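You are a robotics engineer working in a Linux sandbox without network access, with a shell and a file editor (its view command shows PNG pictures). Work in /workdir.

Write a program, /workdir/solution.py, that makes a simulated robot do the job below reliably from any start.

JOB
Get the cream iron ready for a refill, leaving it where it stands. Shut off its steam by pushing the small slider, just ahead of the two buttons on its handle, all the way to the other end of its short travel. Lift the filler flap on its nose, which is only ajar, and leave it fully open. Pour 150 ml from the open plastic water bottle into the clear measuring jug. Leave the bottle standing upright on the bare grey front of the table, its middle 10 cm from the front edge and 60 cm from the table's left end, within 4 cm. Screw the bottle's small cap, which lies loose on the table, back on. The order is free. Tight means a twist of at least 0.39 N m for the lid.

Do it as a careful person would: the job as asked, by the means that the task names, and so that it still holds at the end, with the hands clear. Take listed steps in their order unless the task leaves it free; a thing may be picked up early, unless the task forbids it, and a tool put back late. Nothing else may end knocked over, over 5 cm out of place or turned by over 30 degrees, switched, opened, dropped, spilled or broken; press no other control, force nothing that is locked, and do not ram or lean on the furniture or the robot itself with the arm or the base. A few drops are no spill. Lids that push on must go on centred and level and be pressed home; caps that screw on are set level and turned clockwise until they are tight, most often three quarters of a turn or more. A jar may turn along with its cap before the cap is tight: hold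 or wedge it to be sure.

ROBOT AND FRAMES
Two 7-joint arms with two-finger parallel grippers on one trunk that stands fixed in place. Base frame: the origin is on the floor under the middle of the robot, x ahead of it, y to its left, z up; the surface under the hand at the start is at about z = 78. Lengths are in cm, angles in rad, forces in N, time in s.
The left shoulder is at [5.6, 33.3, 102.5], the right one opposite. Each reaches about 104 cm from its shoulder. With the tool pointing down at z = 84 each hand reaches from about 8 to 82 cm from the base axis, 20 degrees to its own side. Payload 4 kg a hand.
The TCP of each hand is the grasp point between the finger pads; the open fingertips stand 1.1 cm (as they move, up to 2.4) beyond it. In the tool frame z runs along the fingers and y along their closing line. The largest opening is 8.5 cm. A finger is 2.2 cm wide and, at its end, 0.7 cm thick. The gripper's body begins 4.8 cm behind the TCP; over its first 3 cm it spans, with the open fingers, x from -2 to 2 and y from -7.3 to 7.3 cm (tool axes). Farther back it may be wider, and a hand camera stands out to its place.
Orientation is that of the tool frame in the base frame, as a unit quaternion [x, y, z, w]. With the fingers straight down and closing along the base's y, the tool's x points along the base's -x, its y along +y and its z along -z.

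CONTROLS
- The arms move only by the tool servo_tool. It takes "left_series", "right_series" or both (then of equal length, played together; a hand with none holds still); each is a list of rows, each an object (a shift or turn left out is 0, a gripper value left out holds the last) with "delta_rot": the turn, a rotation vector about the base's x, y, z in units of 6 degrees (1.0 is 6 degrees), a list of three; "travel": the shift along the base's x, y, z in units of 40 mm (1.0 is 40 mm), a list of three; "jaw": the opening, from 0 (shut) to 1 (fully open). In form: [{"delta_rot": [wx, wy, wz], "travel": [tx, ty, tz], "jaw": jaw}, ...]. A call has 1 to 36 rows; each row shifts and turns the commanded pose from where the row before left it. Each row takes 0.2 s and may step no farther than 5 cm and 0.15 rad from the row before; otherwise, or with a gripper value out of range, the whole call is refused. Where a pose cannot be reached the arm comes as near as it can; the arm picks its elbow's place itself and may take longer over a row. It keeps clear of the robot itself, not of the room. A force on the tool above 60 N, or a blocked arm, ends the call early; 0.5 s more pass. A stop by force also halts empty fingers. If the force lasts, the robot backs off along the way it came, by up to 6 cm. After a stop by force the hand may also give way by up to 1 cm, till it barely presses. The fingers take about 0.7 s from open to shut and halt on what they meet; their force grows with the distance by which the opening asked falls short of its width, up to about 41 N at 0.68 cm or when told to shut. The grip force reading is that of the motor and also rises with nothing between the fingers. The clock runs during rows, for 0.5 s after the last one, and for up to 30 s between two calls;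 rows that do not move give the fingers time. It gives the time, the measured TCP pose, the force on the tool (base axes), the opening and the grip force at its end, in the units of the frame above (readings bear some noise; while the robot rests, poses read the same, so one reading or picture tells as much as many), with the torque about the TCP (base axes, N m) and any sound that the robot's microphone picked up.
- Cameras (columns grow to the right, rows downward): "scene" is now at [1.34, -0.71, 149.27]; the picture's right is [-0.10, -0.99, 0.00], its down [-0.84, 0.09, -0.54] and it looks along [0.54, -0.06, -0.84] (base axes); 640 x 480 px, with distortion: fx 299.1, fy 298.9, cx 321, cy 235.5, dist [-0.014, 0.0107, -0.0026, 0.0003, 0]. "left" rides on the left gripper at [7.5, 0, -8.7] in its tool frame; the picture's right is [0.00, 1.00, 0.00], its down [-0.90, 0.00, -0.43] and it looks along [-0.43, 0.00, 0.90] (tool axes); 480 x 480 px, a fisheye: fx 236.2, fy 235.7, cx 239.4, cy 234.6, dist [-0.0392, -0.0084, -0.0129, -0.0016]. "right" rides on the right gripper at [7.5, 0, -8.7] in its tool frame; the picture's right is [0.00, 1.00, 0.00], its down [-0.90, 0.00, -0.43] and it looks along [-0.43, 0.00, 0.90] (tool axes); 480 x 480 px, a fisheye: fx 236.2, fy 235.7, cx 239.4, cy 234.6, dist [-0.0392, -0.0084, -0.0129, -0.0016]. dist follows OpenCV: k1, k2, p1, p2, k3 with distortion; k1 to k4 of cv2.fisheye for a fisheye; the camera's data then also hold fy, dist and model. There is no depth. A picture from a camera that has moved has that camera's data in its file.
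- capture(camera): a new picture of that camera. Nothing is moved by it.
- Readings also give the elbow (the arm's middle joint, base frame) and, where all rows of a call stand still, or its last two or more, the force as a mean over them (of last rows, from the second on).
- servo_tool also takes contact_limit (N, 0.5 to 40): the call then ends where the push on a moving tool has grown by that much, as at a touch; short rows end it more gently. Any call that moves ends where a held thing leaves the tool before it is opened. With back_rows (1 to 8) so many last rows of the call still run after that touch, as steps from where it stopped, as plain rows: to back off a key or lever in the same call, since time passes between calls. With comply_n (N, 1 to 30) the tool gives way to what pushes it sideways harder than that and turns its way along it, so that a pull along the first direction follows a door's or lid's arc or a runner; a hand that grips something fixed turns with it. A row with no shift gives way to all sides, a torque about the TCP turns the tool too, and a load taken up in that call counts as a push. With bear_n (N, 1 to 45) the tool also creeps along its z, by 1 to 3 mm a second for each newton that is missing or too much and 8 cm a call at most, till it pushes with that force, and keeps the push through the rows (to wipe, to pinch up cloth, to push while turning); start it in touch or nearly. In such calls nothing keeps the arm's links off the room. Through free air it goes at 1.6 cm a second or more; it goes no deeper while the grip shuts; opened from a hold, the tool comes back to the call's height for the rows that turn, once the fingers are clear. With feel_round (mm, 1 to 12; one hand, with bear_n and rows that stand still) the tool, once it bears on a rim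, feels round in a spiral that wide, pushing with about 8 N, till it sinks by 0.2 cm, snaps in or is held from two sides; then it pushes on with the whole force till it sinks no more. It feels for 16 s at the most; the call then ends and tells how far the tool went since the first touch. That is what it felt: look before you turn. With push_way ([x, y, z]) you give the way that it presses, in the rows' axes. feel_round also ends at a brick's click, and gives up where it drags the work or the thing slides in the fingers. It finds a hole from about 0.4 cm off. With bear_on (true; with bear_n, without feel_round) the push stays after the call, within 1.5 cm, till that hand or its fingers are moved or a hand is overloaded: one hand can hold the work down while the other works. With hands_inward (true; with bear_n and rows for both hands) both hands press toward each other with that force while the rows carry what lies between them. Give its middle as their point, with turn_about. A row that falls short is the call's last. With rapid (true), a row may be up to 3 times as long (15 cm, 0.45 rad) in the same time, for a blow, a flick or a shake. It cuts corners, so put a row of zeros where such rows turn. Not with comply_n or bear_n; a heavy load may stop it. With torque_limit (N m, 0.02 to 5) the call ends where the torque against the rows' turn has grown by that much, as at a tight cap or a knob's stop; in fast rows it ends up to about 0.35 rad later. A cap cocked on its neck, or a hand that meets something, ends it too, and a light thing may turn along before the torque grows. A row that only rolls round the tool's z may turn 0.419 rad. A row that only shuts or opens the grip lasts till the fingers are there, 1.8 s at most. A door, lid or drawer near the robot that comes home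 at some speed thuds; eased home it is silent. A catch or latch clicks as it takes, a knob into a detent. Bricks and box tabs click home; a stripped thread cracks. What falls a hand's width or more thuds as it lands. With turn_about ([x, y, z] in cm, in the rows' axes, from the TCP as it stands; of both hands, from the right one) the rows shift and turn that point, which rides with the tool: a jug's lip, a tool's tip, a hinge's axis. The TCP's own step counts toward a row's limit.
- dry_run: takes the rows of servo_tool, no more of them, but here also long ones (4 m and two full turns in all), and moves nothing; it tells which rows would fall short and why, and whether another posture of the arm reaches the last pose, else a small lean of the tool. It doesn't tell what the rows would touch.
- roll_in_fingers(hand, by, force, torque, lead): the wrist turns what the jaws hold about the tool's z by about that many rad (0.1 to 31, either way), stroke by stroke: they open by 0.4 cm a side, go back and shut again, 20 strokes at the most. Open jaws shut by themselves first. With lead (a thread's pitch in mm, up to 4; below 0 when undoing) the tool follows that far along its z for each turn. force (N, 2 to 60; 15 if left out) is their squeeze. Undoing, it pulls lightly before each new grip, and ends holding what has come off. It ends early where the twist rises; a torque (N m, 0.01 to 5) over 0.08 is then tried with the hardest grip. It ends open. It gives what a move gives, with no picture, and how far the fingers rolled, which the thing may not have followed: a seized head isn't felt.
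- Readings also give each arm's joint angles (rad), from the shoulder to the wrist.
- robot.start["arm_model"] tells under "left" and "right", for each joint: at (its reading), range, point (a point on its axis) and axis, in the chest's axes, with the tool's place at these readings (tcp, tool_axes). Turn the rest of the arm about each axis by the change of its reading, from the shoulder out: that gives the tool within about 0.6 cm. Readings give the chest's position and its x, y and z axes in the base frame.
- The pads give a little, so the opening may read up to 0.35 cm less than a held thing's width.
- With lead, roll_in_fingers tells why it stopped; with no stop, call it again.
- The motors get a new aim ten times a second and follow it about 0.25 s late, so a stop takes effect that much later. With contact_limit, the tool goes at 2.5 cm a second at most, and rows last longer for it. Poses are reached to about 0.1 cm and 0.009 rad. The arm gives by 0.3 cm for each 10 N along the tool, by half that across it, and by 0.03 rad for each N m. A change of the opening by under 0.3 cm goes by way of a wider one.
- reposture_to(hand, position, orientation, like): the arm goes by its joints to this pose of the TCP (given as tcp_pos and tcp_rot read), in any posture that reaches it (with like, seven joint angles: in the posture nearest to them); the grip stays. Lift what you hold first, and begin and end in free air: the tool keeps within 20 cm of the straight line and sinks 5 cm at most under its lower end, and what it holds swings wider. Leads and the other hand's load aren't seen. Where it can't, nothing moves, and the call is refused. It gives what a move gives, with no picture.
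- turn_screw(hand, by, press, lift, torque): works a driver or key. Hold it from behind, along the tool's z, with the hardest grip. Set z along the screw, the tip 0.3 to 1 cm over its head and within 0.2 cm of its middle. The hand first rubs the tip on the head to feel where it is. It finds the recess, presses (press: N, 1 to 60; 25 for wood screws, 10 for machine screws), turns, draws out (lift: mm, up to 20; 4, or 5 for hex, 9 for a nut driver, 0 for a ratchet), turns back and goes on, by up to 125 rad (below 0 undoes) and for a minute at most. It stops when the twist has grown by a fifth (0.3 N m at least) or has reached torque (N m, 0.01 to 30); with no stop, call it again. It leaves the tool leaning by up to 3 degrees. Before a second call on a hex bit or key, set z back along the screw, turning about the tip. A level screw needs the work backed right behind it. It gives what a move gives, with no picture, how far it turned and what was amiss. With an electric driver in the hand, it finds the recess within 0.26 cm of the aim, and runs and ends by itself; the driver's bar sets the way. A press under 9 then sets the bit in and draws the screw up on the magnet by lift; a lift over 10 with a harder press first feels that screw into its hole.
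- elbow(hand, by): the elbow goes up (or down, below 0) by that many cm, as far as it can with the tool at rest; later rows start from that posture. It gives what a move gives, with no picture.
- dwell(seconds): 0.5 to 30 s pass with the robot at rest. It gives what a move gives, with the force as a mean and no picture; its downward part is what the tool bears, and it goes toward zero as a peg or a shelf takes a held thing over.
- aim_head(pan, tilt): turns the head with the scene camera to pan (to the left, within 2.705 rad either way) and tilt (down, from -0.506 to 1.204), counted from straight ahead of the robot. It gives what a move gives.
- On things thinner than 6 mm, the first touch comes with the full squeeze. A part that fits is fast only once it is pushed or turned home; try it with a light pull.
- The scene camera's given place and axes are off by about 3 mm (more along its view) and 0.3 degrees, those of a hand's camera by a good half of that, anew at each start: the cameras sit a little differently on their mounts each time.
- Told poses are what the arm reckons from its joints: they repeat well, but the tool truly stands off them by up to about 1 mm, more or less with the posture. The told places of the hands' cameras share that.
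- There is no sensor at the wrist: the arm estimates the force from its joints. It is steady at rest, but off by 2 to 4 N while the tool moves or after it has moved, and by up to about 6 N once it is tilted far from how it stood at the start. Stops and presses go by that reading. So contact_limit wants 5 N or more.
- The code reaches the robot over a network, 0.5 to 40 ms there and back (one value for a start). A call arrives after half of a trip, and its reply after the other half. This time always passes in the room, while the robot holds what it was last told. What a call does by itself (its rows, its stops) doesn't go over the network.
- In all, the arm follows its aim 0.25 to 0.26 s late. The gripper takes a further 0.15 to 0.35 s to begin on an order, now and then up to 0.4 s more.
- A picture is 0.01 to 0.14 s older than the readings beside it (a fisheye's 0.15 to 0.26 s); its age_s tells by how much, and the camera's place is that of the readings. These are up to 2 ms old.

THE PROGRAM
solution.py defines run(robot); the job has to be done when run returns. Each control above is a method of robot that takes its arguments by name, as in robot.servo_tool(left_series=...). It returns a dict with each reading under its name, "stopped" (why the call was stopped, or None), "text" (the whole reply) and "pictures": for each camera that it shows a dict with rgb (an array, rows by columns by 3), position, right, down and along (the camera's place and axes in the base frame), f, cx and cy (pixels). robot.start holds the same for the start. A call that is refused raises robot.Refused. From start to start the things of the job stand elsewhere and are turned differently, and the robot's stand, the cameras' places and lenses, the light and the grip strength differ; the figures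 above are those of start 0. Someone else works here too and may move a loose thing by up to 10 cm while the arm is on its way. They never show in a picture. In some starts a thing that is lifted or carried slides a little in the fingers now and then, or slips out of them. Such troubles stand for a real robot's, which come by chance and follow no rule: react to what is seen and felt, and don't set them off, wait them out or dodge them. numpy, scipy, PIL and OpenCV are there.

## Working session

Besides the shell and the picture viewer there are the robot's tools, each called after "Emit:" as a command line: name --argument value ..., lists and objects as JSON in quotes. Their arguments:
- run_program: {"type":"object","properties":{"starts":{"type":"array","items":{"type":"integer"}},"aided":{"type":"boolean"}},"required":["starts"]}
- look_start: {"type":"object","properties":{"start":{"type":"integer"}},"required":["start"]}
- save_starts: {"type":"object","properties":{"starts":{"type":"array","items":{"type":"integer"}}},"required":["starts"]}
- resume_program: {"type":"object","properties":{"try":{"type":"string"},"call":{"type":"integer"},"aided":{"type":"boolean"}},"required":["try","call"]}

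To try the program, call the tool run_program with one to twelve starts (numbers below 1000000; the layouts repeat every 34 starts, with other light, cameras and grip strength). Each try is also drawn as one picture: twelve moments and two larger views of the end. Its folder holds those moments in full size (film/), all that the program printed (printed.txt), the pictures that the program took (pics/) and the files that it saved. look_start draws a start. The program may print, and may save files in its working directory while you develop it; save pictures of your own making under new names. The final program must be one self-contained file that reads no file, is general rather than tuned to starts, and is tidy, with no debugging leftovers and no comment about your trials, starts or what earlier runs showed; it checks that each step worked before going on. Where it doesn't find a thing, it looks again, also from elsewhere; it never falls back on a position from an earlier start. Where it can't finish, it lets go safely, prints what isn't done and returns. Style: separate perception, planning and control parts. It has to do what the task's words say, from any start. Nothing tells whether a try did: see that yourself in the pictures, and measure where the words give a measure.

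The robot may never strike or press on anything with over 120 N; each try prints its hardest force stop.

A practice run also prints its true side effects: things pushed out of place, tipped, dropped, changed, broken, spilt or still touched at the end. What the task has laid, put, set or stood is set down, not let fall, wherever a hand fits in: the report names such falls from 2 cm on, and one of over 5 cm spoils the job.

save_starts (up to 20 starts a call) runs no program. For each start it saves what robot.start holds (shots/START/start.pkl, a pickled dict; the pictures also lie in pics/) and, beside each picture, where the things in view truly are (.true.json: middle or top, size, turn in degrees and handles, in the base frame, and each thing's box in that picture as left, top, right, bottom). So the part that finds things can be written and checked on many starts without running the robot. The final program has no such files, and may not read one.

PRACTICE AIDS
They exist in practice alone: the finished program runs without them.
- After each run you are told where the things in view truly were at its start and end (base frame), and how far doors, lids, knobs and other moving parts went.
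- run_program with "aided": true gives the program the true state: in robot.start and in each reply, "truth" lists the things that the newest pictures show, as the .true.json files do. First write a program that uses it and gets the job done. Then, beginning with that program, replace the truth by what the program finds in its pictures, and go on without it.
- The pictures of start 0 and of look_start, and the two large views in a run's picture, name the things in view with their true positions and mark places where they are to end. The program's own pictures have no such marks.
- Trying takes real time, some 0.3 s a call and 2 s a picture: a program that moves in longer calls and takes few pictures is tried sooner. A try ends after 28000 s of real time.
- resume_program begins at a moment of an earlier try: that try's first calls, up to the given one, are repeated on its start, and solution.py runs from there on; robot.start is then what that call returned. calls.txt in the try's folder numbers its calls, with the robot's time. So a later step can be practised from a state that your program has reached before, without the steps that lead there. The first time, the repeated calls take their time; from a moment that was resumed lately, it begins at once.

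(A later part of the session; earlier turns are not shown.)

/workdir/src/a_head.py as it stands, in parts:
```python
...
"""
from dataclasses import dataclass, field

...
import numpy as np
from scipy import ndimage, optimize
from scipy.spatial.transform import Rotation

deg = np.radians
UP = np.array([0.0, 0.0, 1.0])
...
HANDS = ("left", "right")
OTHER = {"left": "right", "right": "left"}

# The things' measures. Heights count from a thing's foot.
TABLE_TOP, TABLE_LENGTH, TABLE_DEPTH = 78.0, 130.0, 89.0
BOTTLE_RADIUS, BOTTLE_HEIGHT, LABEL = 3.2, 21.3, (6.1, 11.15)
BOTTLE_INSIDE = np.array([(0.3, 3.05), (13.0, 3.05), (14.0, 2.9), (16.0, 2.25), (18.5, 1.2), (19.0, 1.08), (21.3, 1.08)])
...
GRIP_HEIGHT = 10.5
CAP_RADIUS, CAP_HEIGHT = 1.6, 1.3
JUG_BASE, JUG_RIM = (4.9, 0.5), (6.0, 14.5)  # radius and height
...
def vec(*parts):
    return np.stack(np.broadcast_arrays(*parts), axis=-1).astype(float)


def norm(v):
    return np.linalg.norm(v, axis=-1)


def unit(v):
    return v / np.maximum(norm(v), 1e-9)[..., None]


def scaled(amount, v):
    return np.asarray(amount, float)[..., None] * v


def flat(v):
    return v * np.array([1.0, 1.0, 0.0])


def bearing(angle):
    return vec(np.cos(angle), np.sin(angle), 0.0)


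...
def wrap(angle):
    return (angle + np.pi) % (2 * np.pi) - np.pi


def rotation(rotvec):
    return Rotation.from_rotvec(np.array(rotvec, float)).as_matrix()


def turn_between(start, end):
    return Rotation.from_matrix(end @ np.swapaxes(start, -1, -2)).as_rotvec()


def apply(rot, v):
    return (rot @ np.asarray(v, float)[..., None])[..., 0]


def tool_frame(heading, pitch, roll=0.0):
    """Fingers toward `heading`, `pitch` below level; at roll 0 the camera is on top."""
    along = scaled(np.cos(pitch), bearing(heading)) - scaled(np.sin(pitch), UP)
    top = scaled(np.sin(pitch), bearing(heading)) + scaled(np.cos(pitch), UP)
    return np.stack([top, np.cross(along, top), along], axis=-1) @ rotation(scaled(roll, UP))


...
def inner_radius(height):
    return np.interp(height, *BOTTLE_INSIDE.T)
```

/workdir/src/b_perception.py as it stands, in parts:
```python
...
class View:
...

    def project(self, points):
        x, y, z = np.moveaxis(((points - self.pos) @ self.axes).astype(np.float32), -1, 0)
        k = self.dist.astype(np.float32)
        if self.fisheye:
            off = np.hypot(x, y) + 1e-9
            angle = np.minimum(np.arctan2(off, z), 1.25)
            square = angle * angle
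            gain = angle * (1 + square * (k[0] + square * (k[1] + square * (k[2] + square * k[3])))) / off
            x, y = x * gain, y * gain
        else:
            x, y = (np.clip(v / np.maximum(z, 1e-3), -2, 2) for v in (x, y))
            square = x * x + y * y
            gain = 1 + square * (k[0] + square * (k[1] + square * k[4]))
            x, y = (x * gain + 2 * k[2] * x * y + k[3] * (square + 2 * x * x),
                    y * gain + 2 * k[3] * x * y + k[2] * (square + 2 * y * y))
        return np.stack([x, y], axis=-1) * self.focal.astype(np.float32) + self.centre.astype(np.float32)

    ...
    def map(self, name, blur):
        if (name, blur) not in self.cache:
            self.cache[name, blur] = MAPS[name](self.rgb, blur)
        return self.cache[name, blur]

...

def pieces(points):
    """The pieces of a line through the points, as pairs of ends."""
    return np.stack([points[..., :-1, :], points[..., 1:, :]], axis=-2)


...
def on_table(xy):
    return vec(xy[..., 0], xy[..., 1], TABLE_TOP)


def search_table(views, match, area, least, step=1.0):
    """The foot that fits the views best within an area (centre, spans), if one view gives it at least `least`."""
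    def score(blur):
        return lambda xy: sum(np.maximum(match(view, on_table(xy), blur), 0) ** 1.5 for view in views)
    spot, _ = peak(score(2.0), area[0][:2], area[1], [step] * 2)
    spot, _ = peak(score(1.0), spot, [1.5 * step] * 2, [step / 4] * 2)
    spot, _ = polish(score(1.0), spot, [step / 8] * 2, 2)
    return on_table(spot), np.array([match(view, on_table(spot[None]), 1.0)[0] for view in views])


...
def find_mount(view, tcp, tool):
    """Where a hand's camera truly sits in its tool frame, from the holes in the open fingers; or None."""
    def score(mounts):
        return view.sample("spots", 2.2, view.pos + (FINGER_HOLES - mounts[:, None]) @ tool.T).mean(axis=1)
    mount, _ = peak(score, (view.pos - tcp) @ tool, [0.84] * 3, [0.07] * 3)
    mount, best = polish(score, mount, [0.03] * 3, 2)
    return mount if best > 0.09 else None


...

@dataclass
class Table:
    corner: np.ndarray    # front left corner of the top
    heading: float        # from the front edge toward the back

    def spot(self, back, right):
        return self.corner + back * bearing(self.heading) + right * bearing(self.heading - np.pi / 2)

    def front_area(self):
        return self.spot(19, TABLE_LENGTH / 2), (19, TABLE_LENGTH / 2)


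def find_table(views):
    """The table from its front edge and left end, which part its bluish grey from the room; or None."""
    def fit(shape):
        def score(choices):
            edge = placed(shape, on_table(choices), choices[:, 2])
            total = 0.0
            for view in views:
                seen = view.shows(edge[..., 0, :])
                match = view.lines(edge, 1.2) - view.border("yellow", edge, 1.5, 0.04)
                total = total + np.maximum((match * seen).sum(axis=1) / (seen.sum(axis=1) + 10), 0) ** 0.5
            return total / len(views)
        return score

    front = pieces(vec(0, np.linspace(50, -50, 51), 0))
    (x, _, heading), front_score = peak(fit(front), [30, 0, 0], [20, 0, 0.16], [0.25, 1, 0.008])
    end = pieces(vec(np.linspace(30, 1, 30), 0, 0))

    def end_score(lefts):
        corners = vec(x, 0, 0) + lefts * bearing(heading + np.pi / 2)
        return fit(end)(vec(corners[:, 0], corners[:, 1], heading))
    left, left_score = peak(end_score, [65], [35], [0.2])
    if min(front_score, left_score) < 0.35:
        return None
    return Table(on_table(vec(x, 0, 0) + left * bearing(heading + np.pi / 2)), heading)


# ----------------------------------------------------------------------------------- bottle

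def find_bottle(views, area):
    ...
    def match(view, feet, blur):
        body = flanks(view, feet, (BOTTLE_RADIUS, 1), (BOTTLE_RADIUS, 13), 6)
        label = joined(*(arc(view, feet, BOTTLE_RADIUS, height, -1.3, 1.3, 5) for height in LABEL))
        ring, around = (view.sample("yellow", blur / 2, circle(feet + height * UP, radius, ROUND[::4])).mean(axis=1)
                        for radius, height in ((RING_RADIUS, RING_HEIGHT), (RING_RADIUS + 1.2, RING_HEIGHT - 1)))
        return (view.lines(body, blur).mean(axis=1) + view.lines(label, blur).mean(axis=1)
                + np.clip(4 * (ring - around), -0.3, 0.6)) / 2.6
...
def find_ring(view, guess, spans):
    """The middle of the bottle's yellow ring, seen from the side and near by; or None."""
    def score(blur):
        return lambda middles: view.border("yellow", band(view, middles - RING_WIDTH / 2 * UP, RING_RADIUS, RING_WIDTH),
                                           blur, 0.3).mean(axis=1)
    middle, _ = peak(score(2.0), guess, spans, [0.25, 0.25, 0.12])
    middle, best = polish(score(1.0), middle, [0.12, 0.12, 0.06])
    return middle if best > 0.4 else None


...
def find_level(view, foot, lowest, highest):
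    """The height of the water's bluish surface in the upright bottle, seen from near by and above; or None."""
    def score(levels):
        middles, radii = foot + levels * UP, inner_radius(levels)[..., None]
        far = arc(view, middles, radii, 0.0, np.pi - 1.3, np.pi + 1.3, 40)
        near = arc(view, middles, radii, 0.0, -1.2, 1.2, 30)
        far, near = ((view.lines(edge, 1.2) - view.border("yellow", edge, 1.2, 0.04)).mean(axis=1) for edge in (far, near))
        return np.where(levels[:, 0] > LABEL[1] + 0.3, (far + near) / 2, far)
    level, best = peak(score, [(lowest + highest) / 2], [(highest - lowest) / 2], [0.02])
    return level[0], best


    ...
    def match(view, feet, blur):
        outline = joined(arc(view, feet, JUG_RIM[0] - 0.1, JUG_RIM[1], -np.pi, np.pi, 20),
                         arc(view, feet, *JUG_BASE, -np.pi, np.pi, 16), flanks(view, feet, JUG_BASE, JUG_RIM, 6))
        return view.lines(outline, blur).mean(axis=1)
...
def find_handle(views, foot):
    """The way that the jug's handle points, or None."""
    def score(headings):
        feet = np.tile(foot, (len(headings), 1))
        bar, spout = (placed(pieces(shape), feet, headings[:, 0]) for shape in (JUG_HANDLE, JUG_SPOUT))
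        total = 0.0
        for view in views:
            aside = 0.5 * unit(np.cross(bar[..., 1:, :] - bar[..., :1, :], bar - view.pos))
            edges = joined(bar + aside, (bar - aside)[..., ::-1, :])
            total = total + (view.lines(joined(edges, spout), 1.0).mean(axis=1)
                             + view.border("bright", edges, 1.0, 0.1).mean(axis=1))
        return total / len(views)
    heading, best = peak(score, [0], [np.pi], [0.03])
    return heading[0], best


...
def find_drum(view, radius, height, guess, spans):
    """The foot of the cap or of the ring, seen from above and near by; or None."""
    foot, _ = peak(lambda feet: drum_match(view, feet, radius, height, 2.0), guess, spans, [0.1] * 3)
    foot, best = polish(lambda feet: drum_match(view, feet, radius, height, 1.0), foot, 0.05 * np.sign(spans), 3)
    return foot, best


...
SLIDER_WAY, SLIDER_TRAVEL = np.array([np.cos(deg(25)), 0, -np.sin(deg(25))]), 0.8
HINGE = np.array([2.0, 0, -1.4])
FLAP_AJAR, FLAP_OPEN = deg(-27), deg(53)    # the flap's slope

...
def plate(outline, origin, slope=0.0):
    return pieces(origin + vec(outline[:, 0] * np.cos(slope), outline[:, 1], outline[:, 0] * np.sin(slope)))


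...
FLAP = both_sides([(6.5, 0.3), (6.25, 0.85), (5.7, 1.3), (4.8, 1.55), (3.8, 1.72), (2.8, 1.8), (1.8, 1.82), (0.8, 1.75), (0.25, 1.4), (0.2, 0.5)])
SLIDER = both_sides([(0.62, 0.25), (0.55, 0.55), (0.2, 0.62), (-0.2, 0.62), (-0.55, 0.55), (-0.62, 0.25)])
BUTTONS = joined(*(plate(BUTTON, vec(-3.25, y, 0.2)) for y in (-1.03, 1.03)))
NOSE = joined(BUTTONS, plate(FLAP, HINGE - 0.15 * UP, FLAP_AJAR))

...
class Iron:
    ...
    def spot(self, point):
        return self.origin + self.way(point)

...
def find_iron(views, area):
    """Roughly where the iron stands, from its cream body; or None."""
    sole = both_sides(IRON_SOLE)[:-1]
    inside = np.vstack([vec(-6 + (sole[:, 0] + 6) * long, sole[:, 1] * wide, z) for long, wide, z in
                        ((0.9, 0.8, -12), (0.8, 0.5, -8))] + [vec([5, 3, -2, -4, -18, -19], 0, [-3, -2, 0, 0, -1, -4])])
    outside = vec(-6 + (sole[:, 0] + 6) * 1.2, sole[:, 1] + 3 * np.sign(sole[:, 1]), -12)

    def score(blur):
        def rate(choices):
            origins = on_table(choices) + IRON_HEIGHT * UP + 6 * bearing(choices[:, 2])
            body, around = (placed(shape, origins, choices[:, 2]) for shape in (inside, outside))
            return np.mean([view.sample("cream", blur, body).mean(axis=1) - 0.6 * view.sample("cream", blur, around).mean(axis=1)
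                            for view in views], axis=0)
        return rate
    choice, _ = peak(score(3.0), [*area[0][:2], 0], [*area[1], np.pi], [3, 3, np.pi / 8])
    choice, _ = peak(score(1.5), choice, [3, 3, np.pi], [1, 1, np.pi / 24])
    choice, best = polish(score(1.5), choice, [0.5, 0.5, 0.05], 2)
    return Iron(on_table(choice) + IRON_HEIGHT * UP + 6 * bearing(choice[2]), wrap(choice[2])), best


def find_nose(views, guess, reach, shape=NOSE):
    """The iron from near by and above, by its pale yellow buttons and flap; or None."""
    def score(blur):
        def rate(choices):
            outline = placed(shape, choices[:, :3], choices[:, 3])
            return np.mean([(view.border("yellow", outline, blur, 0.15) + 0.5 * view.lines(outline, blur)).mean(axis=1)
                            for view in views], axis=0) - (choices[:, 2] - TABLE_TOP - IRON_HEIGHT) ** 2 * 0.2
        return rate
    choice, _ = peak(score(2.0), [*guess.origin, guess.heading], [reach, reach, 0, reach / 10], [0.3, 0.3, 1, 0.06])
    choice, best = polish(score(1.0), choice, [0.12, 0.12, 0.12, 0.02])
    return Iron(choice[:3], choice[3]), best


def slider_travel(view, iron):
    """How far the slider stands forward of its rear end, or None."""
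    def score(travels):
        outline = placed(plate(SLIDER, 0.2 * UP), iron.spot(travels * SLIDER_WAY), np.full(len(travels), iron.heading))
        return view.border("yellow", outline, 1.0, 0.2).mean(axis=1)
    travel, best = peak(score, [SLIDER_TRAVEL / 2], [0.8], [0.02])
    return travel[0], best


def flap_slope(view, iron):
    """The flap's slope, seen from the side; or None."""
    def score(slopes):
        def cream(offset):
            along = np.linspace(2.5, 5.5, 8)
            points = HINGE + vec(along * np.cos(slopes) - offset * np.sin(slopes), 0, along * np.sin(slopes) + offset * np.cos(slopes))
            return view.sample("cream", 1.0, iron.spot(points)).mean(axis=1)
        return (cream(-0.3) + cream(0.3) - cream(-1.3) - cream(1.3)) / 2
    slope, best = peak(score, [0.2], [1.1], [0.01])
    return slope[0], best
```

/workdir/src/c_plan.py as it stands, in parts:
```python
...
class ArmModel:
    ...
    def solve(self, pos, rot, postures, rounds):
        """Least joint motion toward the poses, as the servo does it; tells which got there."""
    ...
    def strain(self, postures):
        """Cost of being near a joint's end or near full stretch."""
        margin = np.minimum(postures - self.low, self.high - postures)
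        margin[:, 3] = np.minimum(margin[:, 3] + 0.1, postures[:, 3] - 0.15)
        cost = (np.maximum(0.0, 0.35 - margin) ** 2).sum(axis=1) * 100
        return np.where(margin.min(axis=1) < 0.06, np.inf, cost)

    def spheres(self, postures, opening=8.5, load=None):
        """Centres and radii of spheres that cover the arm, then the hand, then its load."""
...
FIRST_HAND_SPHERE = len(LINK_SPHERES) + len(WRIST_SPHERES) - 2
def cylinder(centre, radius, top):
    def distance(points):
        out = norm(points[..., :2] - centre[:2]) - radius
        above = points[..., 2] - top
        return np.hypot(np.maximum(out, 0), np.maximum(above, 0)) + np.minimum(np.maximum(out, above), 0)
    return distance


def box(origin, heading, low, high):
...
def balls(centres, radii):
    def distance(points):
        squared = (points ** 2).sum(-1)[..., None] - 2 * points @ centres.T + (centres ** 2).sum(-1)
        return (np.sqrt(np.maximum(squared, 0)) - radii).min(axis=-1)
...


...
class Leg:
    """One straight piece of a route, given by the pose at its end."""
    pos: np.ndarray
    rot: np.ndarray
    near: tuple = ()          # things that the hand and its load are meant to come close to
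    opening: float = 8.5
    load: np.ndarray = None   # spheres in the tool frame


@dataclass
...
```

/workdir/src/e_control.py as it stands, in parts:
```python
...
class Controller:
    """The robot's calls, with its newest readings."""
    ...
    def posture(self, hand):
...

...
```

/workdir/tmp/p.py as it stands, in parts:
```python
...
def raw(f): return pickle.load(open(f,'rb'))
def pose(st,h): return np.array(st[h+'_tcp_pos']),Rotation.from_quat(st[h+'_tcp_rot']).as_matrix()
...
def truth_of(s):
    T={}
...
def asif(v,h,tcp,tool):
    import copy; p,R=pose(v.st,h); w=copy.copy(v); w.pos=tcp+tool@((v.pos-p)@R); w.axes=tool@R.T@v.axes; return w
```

```bash
cd /workdir && python3 - <<'E'
s=open('src/b_perception.py').read()
def rep(a,b,n=1):
    global s
    assert a in s,a
    s=s.replace(a,b)
rep('''    return on_table(spot), np.array([match(view, on_table(spot[None]), 1.0)[0] for view in views])
''','''    best = max(match(view, on_table(spot[None]), 1.0)[0] for view in views)
    return accepted(on_table(spot), best, least)
''')
rep('''def pieces(points):''','''def accepted(found, score, least):
    return found if score >= least else None


def pieces(points):''')
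rep("return mount if best > 0.09 else None","return accepted(mount, best, 0.09)")
rep("return middle if best > 0.4 else None","return accepted(middle, best, 0.4)")
rep("    return level[0], best","    return accepted(level[0], best, 0.55)")
rep("    return heading[0], best","    return accepted(heading[0], best, 0.3)")
rep("""0.05 * np.sign(spans), 3)
    return foot, best""","""0.05 * np.sign(spans), 3)
    return accepted(foot, best, 0.2 if height < CAP_HEIGHT else 0.45)""")
rep("wrap(choice[2])), best","wrap(choice[2])), best, 0.35)"); rep("    return Iron(on_table(choice)","    return accepted(Iron(on_table(choice)")
rep("    return Iron(choice[:3], choice[3]), best","    return accepted(Iron(choice[:3], choice[3]), best, 0.6)")
rep("    return travel[0], best","    return accepted(travel[0], best, 0.35)")
rep("    return slope[0], best","    return accepted(slope[0], best, 0.4)")
rep("vec(-3.25, y, 0.2)","vec(-3.25, y, 0.33)"); rep("plate(FLAP, HINGE - 0.15 * UP, FLAP_AJAR)","plate(FLAP, HINGE, FLAP_AJAR)"); rep("plate(SLIDER, 0.2 * UP)","plate(SLIDER, 0.3 * UP)")
rep("FLAP_AJAR, FLAP_OPEN = deg(-27), deg(53)","FLAP_AJAR, FLAP_OPEN = deg(-27), deg(54)")
rep('''    def project(self, points):''','''    def carried(self, turn, start, end):
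        """This view as if the camera and all that it shows had been turned and moved from `start` to `end`."""
        view = copy.copy(self)
        view.pos, view.axes = end + turn @ (self.pos - start), turn @ self.axes
        return view

    def project(self, points):''')
open('src/b_perception.py','w').write(s)

s=open('src/a_head.py').read()
rep("from dataclasses import dataclass, field","import copy\nfrom dataclasses import dataclass")
rep("from scipy import ndimage, optimize\n","")
rep("LABEL = 3.2, 21.3, (6.1, 11.15)","LABEL = 3.2, 21.3, (6.1, 11.08)")
open('src/a_head.py','w').write(s)

s=open('src/c_plan.py').read()
a=s.index('@dataclass\nclass Plan')
s=s[:a]+'''@dataclass
class Plan:
    hand: str
    choice: dict
    postures: list    # at the end of each leg
    legs: list
    cost: float


class Planner:
    """Finds, for one arm among named obstacles, routes and ways between postures.

    Routes begin above `clutter`, which covers all that may stand on the table, and ways keep above it.
    """

    LEAST_GAP, GOOD_GAP = 0.8, 5.0
    FAILED = 1e4

    def __init__(self, arm, obstacles, clutter, posture, rng):
        self.arm, self.obstacles, self.clutter, self.posture, self.rng = arm, obstacles, clutter, posture, rng

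    def gaps(self, postures, near=(), opening=8.5, load=None):
        centres, radii = self.arm.spheres(postures, opening, load)
        gaps = np.full(centres.shape[:2], np.inf)
        for name, distance in self.obstacles:
            end = FIRST_HAND_SPHERE if name in near else None
            gaps[:, :end] = np.minimum(gaps[:, :end], distance(centres[:, :end]) - radii[:end])
        return gaps

    def headroom(self, postures):
        centres, radii = self.arm.spheres(postures)
        return (self.clutter(centres) - radii).min(axis=1)

    def cost(self, postures, leg, least=LEAST_GAP):
        gaps = self.gaps(postures, leg.near, leg.opening, leg.load)
        cost = (np.maximum(0.0, self.GOOD_GAP - gaps) ** 2).sum(axis=1) * 0.3 + self.arm.strain(postures)
        return np.where((gaps < least).any(axis=1), np.inf, cost)

    def trace(self, postures, legs, cost, least):
        """The cost of following the legs from these postures, and the postures after each leg.

        A failure costs more the sooner it comes.
        """
        passed_by = [postures]
        live = np.flatnonzero(np.isfinite(cost))
        for index, (start, leg) in enumerate(zip(legs, legs[1:])):
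            postures = postures.copy()
            shift, turn = leg.pos - start.pos, turn_between(start.rot, leg.rot)
            steps = int(max(norm(shift[live]).max(initial=0) / 3, norm(turn[live]).max(initial=0) / 0.2)) + 1
            worst = np.zeros(len(cost))
            for share in np.arange(1, steps + 1) / steps:
                if not len(live):
                    break
                moved, reached = self.arm.solve(start.pos[live] + share * shift[live],
                                                rotation(share * turn[live]) @ start.rot[live], postures[live], 3)
                here = np.where(reached, self.cost(moved, leg, least), np.inf)
                passed = np.isfinite(here)
                cost[live] += np.where(passed, 0.5 * norm(moved - postures[live]), self.FAILED * (len(legs) - index - share))
                postures[live] = moved
                live = live[passed]
                worst[live] = np.maximum(worst[live], here[passed])
            cost += worst
            passed_by.append(postures)
        return cost, np.stack(passed_by, axis=1)

    def search(self, route, from_here=False, hint=None, count=500, rounds=3):
        """The best plan for a route, or None.

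        A route is a function that turns columns of choices into legs and a cost of its own, and
        the choices' ranges. Its first leg is the present pose, or else any posture for that pose.
        Each round varies the best plans so far, until `rounds` rounds have had a clear one.
        """
        build, ranges = route
        low, high = np.array(list(ranges.values()), float).T
        choices, postures, costs, least = np.empty((0, len(low))), None, np.empty(0), self.LEAST_GAP
        good_rounds = 0
        for _ in range(rounds + 9):
            new = self.rng.uniform(low, high, (count, len(low)))
            seeds = self.rng.uniform([-2, -0.5, -2, 0.6, -3, -2, -3], [2, 1.6, 2, 2.4, 3, 2, 3], (count, 7))
            if len(costs):
                bred = count * 3 // 4
                parents = self.rng.integers(len(costs), size=bred)
                spread = self.rng.choice([0.015, 0.06], (bred, 1)) * self.rng.normal(size=(bred, len(low)))
                varied = np.clip(choices[parents] + spread * (high - low), low, high)
                new[:bred] = np.where(self.rng.random(varied.shape) < 0.25, new[:bred], varied)
                seeds[:bred] = postures[parents, 0] + 0.25 * self.rng.normal(size=(bred, 7))
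            elif hint:
                new[0] = [hint.get(name, value) for name, value in zip(ranges, new[0])]
            legs, cost = self._built(route, new)
            if from_here:
                seeds = np.tile(self.posture, (count, 1))
                least = np.minimum(self.gaps(seeds[:1], legs[1].near, legs[1].opening, legs[1].load) - 0.3, self.LEAST_GAP)
            else:
                seeds, reached = self.arm.solve(legs[0].pos, legs[0].rot, seeds, 20)
                reached &= self.headroom(seeds) > 0
                cost += np.where(reached, self.cost(seeds, legs[0]), np.inf) + 0.5 * norm(seeds - self.posture)
            cost, passed_by = self.trace(seeds, legs, cost, least)
            costs = np.r_[costs, cost]
            best = np.argsort(costs)[:min(40, np.isfinite(costs).sum())]
            choices, costs = np.vstack([choices, new])[best], costs[best]
            postures = (passed_by if postures is None else np.vstack([postures, passed_by]))[best]
            good_rounds += bool(len(costs) and costs[0] < self.FAILED)
            if good_rounds >= rounds:
                break
        if not good_rounds:
            return None
        legs = [Leg(leg.pos[0], leg.rot[0]) for leg in self._built(route, choices[:1])[0]]
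        return Plan(self.arm.hand, dict(zip(ranges, choices[0])), list(postures[0]), legs, costs[0])

    @staticmethod
    def _built(route, choices):
        build, ranges = route
        legs, cost = build(**dict(zip(ranges, choices.T)))
        count = len(choices)
        legs = [Leg(np.broadcast_to(leg.pos, (count, 3)), np.broadcast_to(leg.rot, (count, 3, 3)),
                    leg.near, leg.opening, leg.load) for leg in legs]
        return legs, np.zeros(count) + cost

    def way_to(self, goal):
        """Postures to pass on a clear way to `goal` by the joints, or None."""
        def room(postures):
            return np.stack([self.gaps(postures).min(axis=1), self.headroom(postures) + 2.0], axis=1)

        start, count = self.posture, 200
        start_room, goal_room = room(np.array([start, goal])) - 0.3
        shares = np.linspace(0, 1, 15)[:, None]
        for spread in (0.0, 0.3, 0.3, 0.6, 0.6, 1.0, 1.0, 1.4):
            tries = count if spread else 1
            vias = start + (self.rng.uniform(0, 0.5, (tries, 1, 1)) + np.array([[0], [0.5]])) * (goal - start)
            vias += spread * (self.rng.normal(size=(tries, 1, 7)) * 0.7 + self.rng.normal(size=(tries, 2, 7)) * 0.4)
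            vias = np.clip(vias, self.arm.low + 0.1, self.arm.high - 0.1)
            stops = np.concatenate([np.tile(start, (tries, 1, 1)), vias, np.tile(goal, (tries, 1, 1))], axis=1)
            passed = (stops[:, :-1, None] + shares * np.diff(stops, axis=1)[:, :, None]).reshape(-1, 7)
            wanted = np.minimum(start_room + 6 * norm(passed - start)[:, None], goal_room + 6 * norm(passed - goal)[:, None])
            clear = (room(passed) >= np.minimum(wanted, self.GOOD_GAP)).reshape(tries, -1).all(axis=1)
            if clear.any():
                lengths = np.where(clear, norm(np.diff(stops, axis=1)).sum(axis=1), np.inf)
                return list(stops[np.argmin(lengths), 1:]) if spread else [goal]
        return None
'''
open('src/c_plan.py','w').write(s)
E
cat > src/d_routes.py <<'E'

# ======================================================================================
# Planning: the scene, the water, and the routes of the job
# ======================================================================================

HOVER = TABLE_TOP + 32.0     # level tools begin and end their routes at this height
CARRY = 2.5                  # the open bottle travels this far above the table
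GRIP_PITCH = deg(8)
READY_TILT, FULL_TILT = deg(68), deg(93)
CAP_DROP = 2.45              # from the TCP down to the held cap's lower edge
CAP_TURN = 2.1               # the first turn of the cap, made by the wrist


@dataclass
class Scene:
    """What is known of the table and the things on it; a thing's place is its foot."""
    table: Table = None
    bottle: np.ndarray = None
    jug: np.ndarray = None
    handle: float = None
    cap: np.ndarray = None
    iron: Iron = None

    def goal(self):
        return self.table.spot(GOAL_FROM_FRONT, GOAL_FROM_LEFT)

    def frame(self):
        return self.table or Table(vec(18, 56, TABLE_TOP), 0.0)

    def clutter(self):
        return box(self.frame().corner, self.frame().heading, (0, -300, -100), (300, 300, BOTTLE_HEIGHT + 0.5))

    def obstacles(self):
        """The table, its things, and the room beyond its back and its ends, which is taken to be walled."""
        def block(low, high):
            return box(self.frame().corner, self.frame().heading, low, high)
        found = [("table", block((0, -300, -100), (300, 300, 0))),
                 ("cloth", block((32, -300, -100), (300, 300, 1))),
                 ("room", block((TABLE_DEPTH - 14, -300, -100), (300, 300, 10))),
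                 ("room", block((TABLE_DEPTH - 1, -300, -100), (300, 300, 300))),
                 ("room", block((-300, 16, -100), (300, 300, 300))),
                 ("room", block((-300, -300, -100), (300, -TABLE_LENGTH - 16, 300))),
                 ("robot", cylinder(vec(-5, 0, 0), 6, 170)), ("robot", balls(vec(-2, 0, 150)[None], 12)),
                 ("robot", box(np.zeros(3), 0, (-30, -100, 0), (30, 100, 75)))]
        if self.bottle is not None:
            found += [("bottle", cylinder(self.bottle, BOTTLE_RADIUS, TABLE_TOP + 15)),
                      ("bottle", cylinder(self.bottle, 2.2, TABLE_TOP + BOTTLE_HEIGHT + 0.4))]
        if self.jug is not None:
            top = TABLE_TOP + JUG_RIM[1]
            if self.handle is None:
                found += [("jug", cylinder(self.jug, 7.2, top)), ("jug", cylinder(self.jug, 10.1, top - 0.7))]
            else:
                found += [("jug", cylinder(self.jug + out * bearing(self.handle), radius, top - low))
                          for out, radius, low in ((0, JUG_RIM[0], 0), (-5.2, 2.0, 0), (8.0, 2.3, 0.7))]
        if self.cap is not None:
            found += [("cap", cylinder(self.cap, CAP_RADIUS, TABLE_TOP + CAP_HEIGHT - 0.5))]
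        if self.iron is not None:
            found += [("iron", box(self.iron.origin, self.iron.heading, (-20.5, -6.4, -20), (9, 6.4, 1))),
                      ("iron", box(self.iron.origin, self.iron.heading, (2, -2, -20), (6, 2, 3.5))),
                      ("cord", cylinder(self.iron.spot(vec(-16, -3, 0)), 6, self.iron.origin[2] + 4.5))]
        return found


@dataclass
class Grip:
    """How the bottle sits in a hand."""
    foot: np.ndarray     # in the tool frame
    frame: np.ndarray    # the tool's frame when the bottle is upright and the fingers point along x

    @staticmethod
    def nominal():
        frame = tool_frame(0.0, GRIP_PITCH)
        return Grip(-GRIP_HEIGHT * UP @ frame, frame)

    def axis(self):
        return UP @ self.frame

    def leg(self, foot, heading, lean=np.eye(3), near=("table", "cloth")):
        rot = lean @ rotation(scaled(heading, UP)) @ self.frame
        load = np.array([(*(self.foot + height * self.axis()), radius) for height, radius in
                         ((2.6, 3.0), (6.5, 3.3), (10, 3.3), (13, 3.2), (16, 2.3), (19.5, 1.7))])
        return Leg(foot - apply(rot, self.foot), rot, near, 6.4, load)


def volume_below(level):
    heights = np.arange(BOTTLE_INSIDE[0, 0], BOTTLE_HEIGHT, 0.01)
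    return np.pi * (inner_radius(heights[heights < level]) ** 2).sum() * 0.01


def volume_kept(tilts):
    """What the bottle holds when it is tilted so far."""
    heights = np.arange(BOTTLE_INSIDE[0, 0], BOTTLE_HEIGHT, 0.05)
    radii = inner_radius(heights)
    surface = radii[-1] - (BOTTLE_HEIGHT - heights) / np.tan(np.asarray(tilts)[..., None])
    angles = np.arccos(np.clip(surface / radii, -1, 1))
    return (radii ** 2 * (angles - np.sin(angles) * np.cos(angles))).sum(axis=-1) * 0.05


def tilt_keeping(volume):
    tilts = np.linspace(FULL_TILT, READY_TILT, 200)
    return float(np.interp(volume, volume_kept(tilts), tilts))


def hovering(pos, height=HOVER):
    return flat(pos) + height * UP


def camera_on(target, rot, distance):
    """Where the TCP stands when the hand's camera looks at the target from that distance."""
    return target - apply(rot, vec(7.5, 0, -8.7) + scaled(distance, unit(vec(-0.43, 0, 0.9))))


def park_route(hand):
    side = 1 if hand == "left" else -1

    def build(heading):
        return [Leg(vec(38, 42 * side, 122), tool_frame(heading, deg(70)))], 0
    return build, {"heading": (-0.1, 0.1)}


def look_route(target, heading):
    def build(aside, pitch, distance):
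        rot = tool_frame(heading + aside, pitch)
        return [Leg(camera_on(target, rot, distance), rot)], 5 * aside ** 2
    return build, {"aside": (-0.8, 0.8), "pitch": (0.3, 1.2), "distance": (36, 50)}


def withdraw_route(pos, rot, opening):
    """Back along the fingers, then up and out of the clutter."""
    def build(back, x, y, height):
        behind = pos - scaled(back, rot[:, 2])
        clear = vec(behind[:, 0] + x, behind[:, 1] + y, np.maximum(behind[:, 2], height))
        legs = [Leg(pos, rot), Leg(behind, rot, ("bottle", "cap", "table", "iron"), opening), Leg(clear, rot, (), opening)]
        return legs, 0.3 * np.abs(back - 10) + 0.2 * np.hypot(x, y) + (HOVER - height)
    return build, {"back": (2, 14), "x": (-12, 12), "y": (-12, 12), "height": (HOVER - 6, HOVER)}


# ----------------------------------------------------------------------------------- bottle

def fetch_legs(foot, heading):
    """From above and behind, to just short of the standing bottle, to the grip."""
    rot = tool_frame(heading, GRIP_PITCH)
    grip = foot + GRIP_HEIGHT * UP
    short = grip - 11 * rot[..., 2]
    return [Leg(hovering(short - 2 * bearing(heading)), rot), Leg(short, rot), Leg(grip, rot, ("bottle",))]


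def carry_legs(grip, start, heading, end, turn, bend):
    """From a foot's place by a bent way to another, low over the table, while the hand turns."""
    via = (start + end) / 2 + scaled(bend, unit(np.cross(UP, end - start)))
    return [grip.leg(hovering(foot, TABLE_TOP + CARRY), heading + share * turn)
            for foot, share in ((start, 0), (via, 0.5), (end, 1))]


def tilted_leg(grip, jug, heading, way, tilt):
    """The bottle tilted toward `way`, its lip a little short of the jug's middle and above its rim."""
    lean = rotation(scaled(tilt, np.cross(UP, bearing(way))))
    above = np.interp(tilt, [READY_TILT, FULL_TILT], [6.0, 3.0])
    lip = jug + (JUG_RIM[1] + above) * UP - 1.3 * bearing(way)
    return grip.leg(lip - apply(lean, BOTTLE_HEIGHT * UP + 1.2 * bearing(way)), heading, lean)


def beside(jug, way):
    return jug - 13.0 * bearing(way)


def bottle_route(scene, start, grip=None, heading=None, pour=True):
    """Takes the bottle, unless it is held at that heading; pours, if wanted; stands it at the goal and leaves."""
    held, grip = grip is not None, grip or Grip.nominal()

    def build(goal_turn, goal_bend, goal_x, goal_y, heading=heading, turn=0.0, bend=0.0, way=0.0):
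        legs = [grip.leg(start, heading)] if held else fetch_legs(start, heading)
        feet, foot = [], start
        cost = 2 * (goal_x ** 2 + goal_y ** 2) + 0.1 * (np.abs(bend) + np.abs(goal_bend)) + np.abs(turn) + np.abs(goal_turn)
        if pour:
            foot = beside(scene.jug, heading + turn + way)
            legs += carry_legs(grip, start, heading, foot, turn, bend)
            heading = heading + turn
            legs += [tilted_leg(grip, scene.jug, heading, heading + way, tilt) for tilt in (READY_TILT, FULL_TILT, READY_TILT)]
            cost = cost + 60 * np.cos(way) ** 2
        goal = scene.goal() + vec(goal_x, goal_y, 0)
        legs += carry_legs(grip, foot, heading, goal, goal_turn, goal_bend)
        for leg in legs[3:]:
            inward = (leg.pos - scene.table.corner) @ bearing(scene.table.heading)
            cost = cost + 2 * np.maximum(0, 4 - inward)
        hover, short, _ = fetch_legs(goal, heading + goal_turn)
        legs += [grip.leg(goal, heading + goal_turn), short, hover]
        return legs, cost

    ranges = {"goal_turn": (-2.5, 2.5), "goal_bend": (-25, 25), "goal_x": (-1.7, 1.7), "goal_y": (-1.7, 1.7)}
    if pour:
        ranges.update(turn=(-2.5, 2.5), bend=(-25, 25), way=(-1.9, 1.9))
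    if not held:
        ranges.update(heading=(-np.pi, np.pi))
    return build, ranges


def hold_route(foot):
    def build(heading):
        return fetch_legs(foot, heading), 0
    return build, {"heading": (-np.pi, np.pi)}


# -------------------------------------------------------------------------------------- cap

def downward(heading):
    return tool_frame(heading, np.pi / 2)


def cap_route(cap, bottle, shoulder):
    """Down to the cap, with it over the bottle's neck, and round by the cap's first turn."""
    def build(heading, turn, inward):
        rot, turned = downward(heading), downward(heading + turn)
        neck = bottle + (BOTTLE_HEIGHT + CAP_DROP - 0.6) * UP
        held = {"opening": 3.2, "load": np.array([(0, 0, 1.6, 1.6)])}
        legs = [Leg(hovering(cap + scaled(inward, unit(flat(shoulder - cap))), HOVER - 4), rot),
                Leg(cap + 9 * UP, rot, ("cap",)),
                Leg(cap + CAP_DROP * UP, rot, ("cap", "table", "cloth"), 5.0),
                Leg(cap + 9 * UP, rot, ("cap", "table", "cloth"), **held),
                Leg(neck + 6 * UP + min(10.0, norm(cap - bottle)) * unit(cap - bottle), turned, ("cap",), **held),
                Leg(neck + 6 * UP, turned, ("bottle",), **held)]
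        legs += [Leg(neck, downward(heading + turn - share * CAP_TURN), ("bottle", "holder"), 4.5) for share in (0, 0.5, 1)]
        return legs, 0.2 * inward + np.abs(turn)
    return build, {"heading": (-np.pi, np.pi), "turn": (-1.5, 1.5), "inward": (0, 20)}


# ------------------------------------------------------------------------------------- iron

def slider_legs(iron, pitch, push):
    """Two places to look from, then the shut fingertips' lower edge over, behind and against the slider."""
    rot = tool_frame(iron.heading, pitch)
    way = iron.way(SLIDER_WAY)
    behind = iron.origin + 0.3 * np.cross(way, iron.way(vec(0, 1, 0))) - 1.0 * way - apply(rot, vec(-1.1, 0, 2.4))
    middle = iron.spot(vec(1.5, 0, 0))
    return ([Leg(camera_on(middle, rot, 28), rot), Leg(camera_on(middle, rot, 20), rot, ("iron",))]
            + [Leg(pos, rot, ("iron",), 0.0) for pos in (behind + 2 * UP, behind, behind + (1.0 + push) * way)])


def slider_route(iron):
    def build(pitch):
        return slider_legs(iron, pitch, 1.0), 200 * (pitch - deg(50)) ** 2
    return build, {"pitch": (deg(42), deg(58))}


# The way of the finger's upper edge under the flap, as distance and slope from the hinge.
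FLAP_STROKE = ((8.4, -44), (6.16, -42), (5.2, -28), (4.6, -10), (4.5, 10), (4.5, 30), (4.5, 44))


def flap_legs(iron, side, pitch, aside, last):
    """From the iron's left (side 1) or right, the shut fingers go in ahead of the nose and lift the flap."""
    rot = tool_frame(iron.heading - side * np.pi / 2 + aside, pitch, side * deg(25))
    edge = apply(rot, vec(1.1, 0.7 * side, 1.4))
    stroke = [iron.spot(HINGE + reach * vec(np.cos(deg(slope)), 0, np.sin(deg(slope)))) - edge
              for reach, slope in FLAP_STROKE + ((4.5, last),)]
    wait = stroke[0] + iron.way(vec(0, 11 * side, 2))
    away = stroke[-1] + iron.way(vec(1.5, 0, -1.5))
    return ([Leg(hovering(wait + iron.way(vec(0, 4 * side, 0))), rot), Leg(wait, rot)]
            + [Leg(pos, rot, ("iron",), 0.0) for pos in stroke + [away, wait]])


def flap_route(iron, side):
    def build(pitch, aside):
        return flap_legs(iron, side, pitch, aside, 52), 300 * (pitch - deg(10)) ** 2 + 300 * aside ** 2
    return build, {"pitch": (deg(5), deg(18)), "aside": (-0.2, 0.2)}
E
python3 - <<'E'
s=open('/workdir/src/a_head.py').read()
s=s.replace('''# The things' measures.''','''# What the job asks for.
POUR_VOLUME = 150.0
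GOAL_FROM_FRONT, GOAL_FROM_LEFT = 10.0, 60.0
TIGHT = 0.39

# The things' measures.''')
open('/workdir/src/a_head.py','w').write(s)
E
cat > tmp/t7.py <<'E'
exec(open('/workdir/tmp/p.py').read())
print([(t,round(float(volume_kept(deg(t))))) for t in range(74,94,2)],volume_below(13.85),volume_below(10.1),volume_below(21.3))
class R:
    def __init__(s,st): s.start=st
def planner(c,sc,h,q,rng):
    o=OTHER[h]; ce,r=c.arms[o].spheres(q[o][None])
    return Planner(c.arms[h],sc.obstacles()+[('holder',balls(ce[0],r+0.5)),('robot',cylinder(c.arms[o].shoulder,7,110)),('robot',cylinder(c.arms[h].shoulder,5.5,92))],sc.clutter(),q[h],rng)
import copy
for s in map(int,sys.argv[1:]):
    c=Controller(R(raw(f'shots/{s}/start.pkl'))); T=truth_of(s); rng=np.random.default_rng(0)
    sc=Scene(Table(T['corner'],0),T['bottle'],T['jug'],T['handle'],T['cap'],Iron(T['slider'],deg(25.6)))
    q={h:c.posture(h) for h in HANDS}; out=[s]
    for h in HANDS:
        P=planner(c,sc,h,q,rng); p=P.search(park_route(h),count=150); w=P.way_to(p.postures[0]); q[h]=p.postures[0]; out.append(w and len(w))
    for h in HANDS:
        t=time.time(); s2=copy.copy(sc); P=planner(c,sc,h,q,rng)
        P.obstacles=[o for o in P.obstacles]
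        b,r=bottle_route(sc,sc.bottle)
        def b2(**k):
            L,co=b(**k)
            for l in L[3:]: l.gone=True
            return L,co
        P.obstacles=[o for o in P.obstacles if o[0]!='bottle']
        p=P.search((b,r))
        out+=[h,None if p is None else (round(p.cost),{k:round(float(v),1) for k,v in p.choice.items() if k in('heading','turn','way','bend')},(P.way_to(p.postures[0]) or []).__len__()),round(time.time()-t,1)]
    print(*out,flush=True)
E
python3 tmp/t7.py 0 1 2 3 4 5
```

```text
[(74, 418), (76, 400), (78, 376), (80, 342), (82, 301), (84, 257), (86, 213), (88, 168), (90, 125), (92, 85)] 394.98221837321717 286.4017234681866 475.5381012737392
0 1 1 left (69, {'turn': -0.9, 'bend': 9.1, 'way': 0.8, 'heading': -1.0}, 3) 3.0 right None 4.5
1 1 1 left (61, {'turn': -0.0, 'bend': 0.3, 'way': 1.0, 'heading': -2.0}, 1) 2.2 right None 3.0
2 1 1 left (64, {'turn': -0.4, 'bend': 16.3, 'way': 1.1, 'heading': -1.6}, 3) 2.5 right None 1.3
3 1 1 left (76, {'turn': 0.3, 'bend': -6.3, 'way': 1.3, 'heading': -1.7}, 1) 1.9 right None 1.2
4 1 1 left (67, {'turn': 0.7, 'bend': -8.5, 'way': -1.4, 'heading': -1.7}, 1) 2.0 right None 3.1
5 1 1 left (73, {'turn': -0.2, 'bend': -1.9, 'way': -0.9, 'heading': -1.4}, 3) 2.7 right (80, {'turn': 0.1, 'bend': 6.6, 'way': 1.4, 'heading': 1.8}, 1) 3.2
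```

```bash
cd /workdir && python3 - <<'E'
s=open('src/c_plan.py').read()
def rep(a,b):
    global s
    assert a in s,a
    s=s.replace(a,b)
rep('''    load: np.ndarray = None   # spheres in the tool frame
''','''    load: np.ndarray = None   # spheres in the tool frame
    gone: tuple = ()          # things that have left their place by then
''')
rep('''    def gaps(self, postures, near=(), opening=8.5, load=None):
        centres, radii = self.arm.spheres(postures, opening, load)
        gaps = np.full(centres.shape[:2], np.inf)
        for name, distance in self.obstacles:
            end = FIRST_HAND_SPHERE if name in near else None
            gaps[:, :end] = np.minimum(gaps[:, :end], distance(centres[:, :end]) - radii[:end])
''','''    def gaps(self, postures, leg=Leg(None, None)):
        centres, radii = self.arm.spheres(postures, leg.opening, leg.load)
        gaps = np.full(centres.shape[:2], np.inf)
        for name, distance in self.obstacles:
            end = 0 if name in leg.gone else FIRST_HAND_SPHERE if name in leg.near else None
            gaps[:, :end] = np.minimum(gaps[:, :end], distance(centres[:, :end]) - radii[:end])
''')
rep("self.gaps(postures, leg.near, leg.opening, leg.load)","self.gaps(postures, leg)")
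rep("self.gaps(seeds[:1], legs[1].near, legs[1].opening, legs[1].load)","self.gaps(seeds[:1], legs[1])")
rep('''        legs = [Leg(np.broadcast_to(leg.pos, (count, 3)), np.broadcast_to(leg.rot, (count, 3, 3)),
                    leg.near, leg.opening, leg.load) for leg in legs]
''','''        legs = [replace(leg, pos=np.broadcast_to(leg.pos, (count, 3)), rot=np.broadcast_to(leg.rot, (count, 3, 3))) for leg in legs]
''')
rep("legs = [Leg(leg.pos[0], leg.rot[0]) for leg in","legs = [replace(leg, pos=leg.pos[0], rot=leg.rot[0]) for leg in")
rep('''                least = np.minimum(self.gaps(seeds[:1], legs[1]) - 0.3, self.LEAST_GAP)
''','''                least = np.minimum(self.gaps(seeds[:1], legs[1]) - 0.3, self.LEAST_GAP)
''')
rep("here = np.where(reached, self.cost(moved, leg, least), np.inf)","here = np.where(reached, self.cost(moved, leg, self.LEAST_GAP if index else least), np.inf)")
rep("def cost(self, postures, leg, least=LEAST_GAP):","def cost(self, postures, leg, least):")
rep("self.cost(seeds, legs[0]), np.inf)","self.cost(seeds, legs[0], least), np.inf)")
open('src/c_plan.py','w').write(s)
s=open('src/a_head.py').read(); rep("import dataclass","import dataclass, replace"); open('src/a_head.py','w').write(s)
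s=open('src/d_routes.py').read()
rep("rot, near, 6.4, load)","rot, (\"table\", \"cloth\"), 6.4, load, (\"bottle\",))")
rep(', lean=np.eye(3), near=("table", "cloth")):',', lean=np.eye(3)):')
rep('''        hover, short, _ = fetch_legs(goal, heading + goal_turn)
        legs += [grip.leg(goal, heading + goal_turn), short, hover]
''','''        legs += [grip.leg(goal, heading + goal_turn)]
        legs += [replace(leg, gone=("bottle",)) for leg in fetch_legs(goal, heading + goal_turn)[1::-1]]
''')
rep("        feet, foot = [], start\n","        foot = start\n")
open('src/d_routes.py','w').write(s)
E
cat >> tmp/p.py <<'E'
class R0:
    def __init__(s,st): s.start=st
def planner(c,sc,h,q,rng):
    o=OTHER[h]; ce,r=c.arms[o].spheres(q[o][None])
    return Planner(c.arms[h],sc.obstacles()+[('holder',balls(ce[0],r+0.5)),('robot',cylinder(c.arms[o].shoulder,7,110)),('own',cylinder(c.arms[h].shoulder,5.5,92))],sc.clutter(),q[h],rng)
def setup(s,seed=0):
    c=Controller(R0(raw(f'/workdir/shots/{s}/start.pkl'))); T=truth_of(s); rng=np.random.default_rng(seed)
    sc=Scene(Table(T['corner'],0),T['bottle'],T['jug'],T['handle'],T['cap'],Iron(T['slider'],deg(25.6)))
    q={h:c.posture(h) for h in HANDS}
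    for h in HANDS: q[h]=planner(c,sc,h,q,rng).search(park_route(h),count=150).postures[0]
    return c,sc,q,rng
def explain(P,p):
    print(round(p.cost),{k:round(float(v),1) for k,v in p.choice.items()})
    for q,l in zip(p.postures,p.legs):
        ce,r=P.arm.spheres(q[None],l.opening,l.load); o=[]
        for n,d in P.obstacles:
            e=0 if n in l.gone else FIRST_HAND_SPHERE if n in l.near else None
            g=(d(ce[:,:e])-r[:e])[0]
            if len(g) and g.min()<4.5: o.append(f'{n}:{g.argmin()}:{g.min():.1f}')
        print('  ',l.pos.round(0),q.round(1),'strain',P.arm.strain(q[None]).round(1),'cost',P.cost(q[None],l,0.8).round(1),*o)
E
cat > tmp/t8.py <<'E'
exec(open('/workdir/tmp/p.py').read())
c,sc,q,rng=setup(0); print(c.arms['left'].low,c.arms['left'].high); P=planner(c,sc,'left',q,rng)
b,r=bottle_route(sc,sc.bottle); explain(P,P.search((b,r)))
for w in(1.5,-1.5):
    r['way']=(w-0.05,w+0.05); p=P.search((b,r)); p and explain(P,p)
E
python3 tmp/t8.py
```

```text
[-3.05 -2.2  -3.05  0.03 -3.05 -2.04 -3.05] [3.05 2.2  3.05 2.53 3.05 2.04 3.05]
66 {'goal_turn': 0.2, 'goal_bend': -3.1, 'goal_x': -1.0, 'goal_y': -0.8, 'turn': -1.0, 'bend': 10.8, 'way': 1.1, 'heading': -0.9}
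   [ 41.  37. 110.] [-1.1  0.4 -0.1  2.2  2.  -1.6 -0.5] strain [0.] cost [0.]
   [42. 36. 90.] [-1.   1.  -0.1  2.2  1.9 -1.3  0. ] strain [0.] cost [0.]
   [49. 27. 88.] [-0.8  1.1 -0.2  2.3  1.6 -1.2  0.2] strain [0.] cost [0.]
   [49. 27. 91.] [-0.8  1.  -0.3  2.3  1.6 -1.2  0.1] strain [0.] cost [0.]
   [48.  2. 91.] [-0.3  1.  -0.5  2.1  1.6 -1.  -0.1] strain [0.] cost [3.5] iron:15:2.8
   [ 28. -12.  91.] [ 0.   1.1 -0.6  2.1  1.6 -0.9 -0.1] strain [0.] cost [4.5] jug:15:2.4
   [ 29. -12.  96.] [ 0.4  0.8 -0.3  1.6  2.3 -1.2 -2.1] strain [0.] cost [6.] jug:24:2.1
   [ 29. -12.  97.] [ 0.5  0.8 -0.2  1.4  2.3 -1.5 -2.6] strain [0.] cost [5.8] jug:25:2.2 jug:26:3.6
   [ 29. -12.  96.] [ 0.4  0.8 -0.3  1.6  2.3 -1.2 -2.1] strain [0.] cost [6.] jug:24:2.1
   [ 28. -12.  91.] [-0.   1.1 -0.7  2.1  1.7 -0.8 -0.1] strain [0.] cost [4.5] jug:15:2.4
   [33. -7. 91.] [-0.2  1.1 -0.6  2.1  1.7 -0.9 -0.1] strain [0.] cost [0.]
   [31. -1. 91.] [-0.3  1.1 -0.6  2.3  1.7 -0.9  0.1] strain [0.] cost [0.]
   [31. -1. 88.] [-0.3  1.2 -0.5  2.3  1.7 -0.9  0.1] strain [0.] cost [1.6] robot:21:2.7
   [33. 10. 90.] [-0.5  1.1 -0.4  2.2  2.1 -1.1 -0.1] strain [0.] cost [0.]
   [ 33.  12. 110.] [-0.7  0.5 -0.5  2.1  2.1 -1.5 -0.6] strain [0.] cost [0.]
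72 {'goal_turn': 0.1, 'goal_bend': 5.2, 'goal_x': 0.3, 'goal_y': -0.9, 'turn': -1.0, 'bend': -3.3, 'way': 1.5, 'heading': -1.2}
   [ 44.  39. 110.] [-1.   0.6 -0.2  1.8  2.1 -1.7 -0.7] strain [0.1] cost [2.8] room:7:2.0
   [45. 37. 90.] [-1.   1.  -0.1  1.9  2.1 -1.4 -0.3] strain [0.] cost [0.4] room:7:3.8
   [49. 27. 88.] [-0.8  1.1 -0.3  2.   1.9 -1.2 -0.1] strain [0.] cost [0.]
   [49. 27. 91.] [-0.8  1.  -0.3  2.   1.9 -1.3 -0.2] strain [0.] cost [0.]
   [35.  9. 91.] [-0.5  1.  -0.4  2.2  2.  -1.1 -0.1] strain [0.] cost [0.]
   [ 27. -13.  91.] [ 0.1  1.1 -0.6  1.9  2.  -1.  -0.4] strain [0.] cost [9.5] jug:16:1.6 jug:17:3.7
   [ 27. -14.  96.] [ 0.3  1.  -0.4  1.6  2.1 -1.4 -1.8] strain [0.] cost [8.6] jug:24:2.1 jug:17:4.3
   [ 27. -14.  97.] [ 0.4  1.  -0.3  1.6  2.  -1.5 -2.3] strain [0.] cost [7.5] jug:25:2.2 jug:14:2.8 iron:7:4.4
   [ 27. -14.  96.] [ 0.3  1.  -0.4  1.6  2.1 -1.4 -1.8] strain [0.] cost [8.6] jug:24:2.1 jug:17:4.3
   [ 27. -13.  91.] [ 0.1  1.1 -0.6  1.9  2.  -1.  -0.4] strain [0.] cost [9.5] jug:16:1.6 jug:17:3.7
   [25. -5. 91.] [-0.1  1.1 -0.5  2.1  2.  -1.  -0.2] strain [0.] cost [0.]
   [32. -1. 91.] [-0.1  1.  -0.5  2.   2.1 -1.2 -0.4] strain [0.] cost [0.]
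   [32. -1. 88.] [-0.1  1.1 -0.4  1.9  2.1 -1.1 -0.3] strain [0.] cost [1.1] robot:21:3.0
   [37.  9. 90.] [-0.3  1.1 -0.3  1.8  2.3 -1.4 -0.4] strain [0.] cost [0.]
   [ 38.  11. 110.] [-0.4  0.7 -0.4  1.7  2.2 -1.7 -0.8] strain [0.] cost [0.]
```

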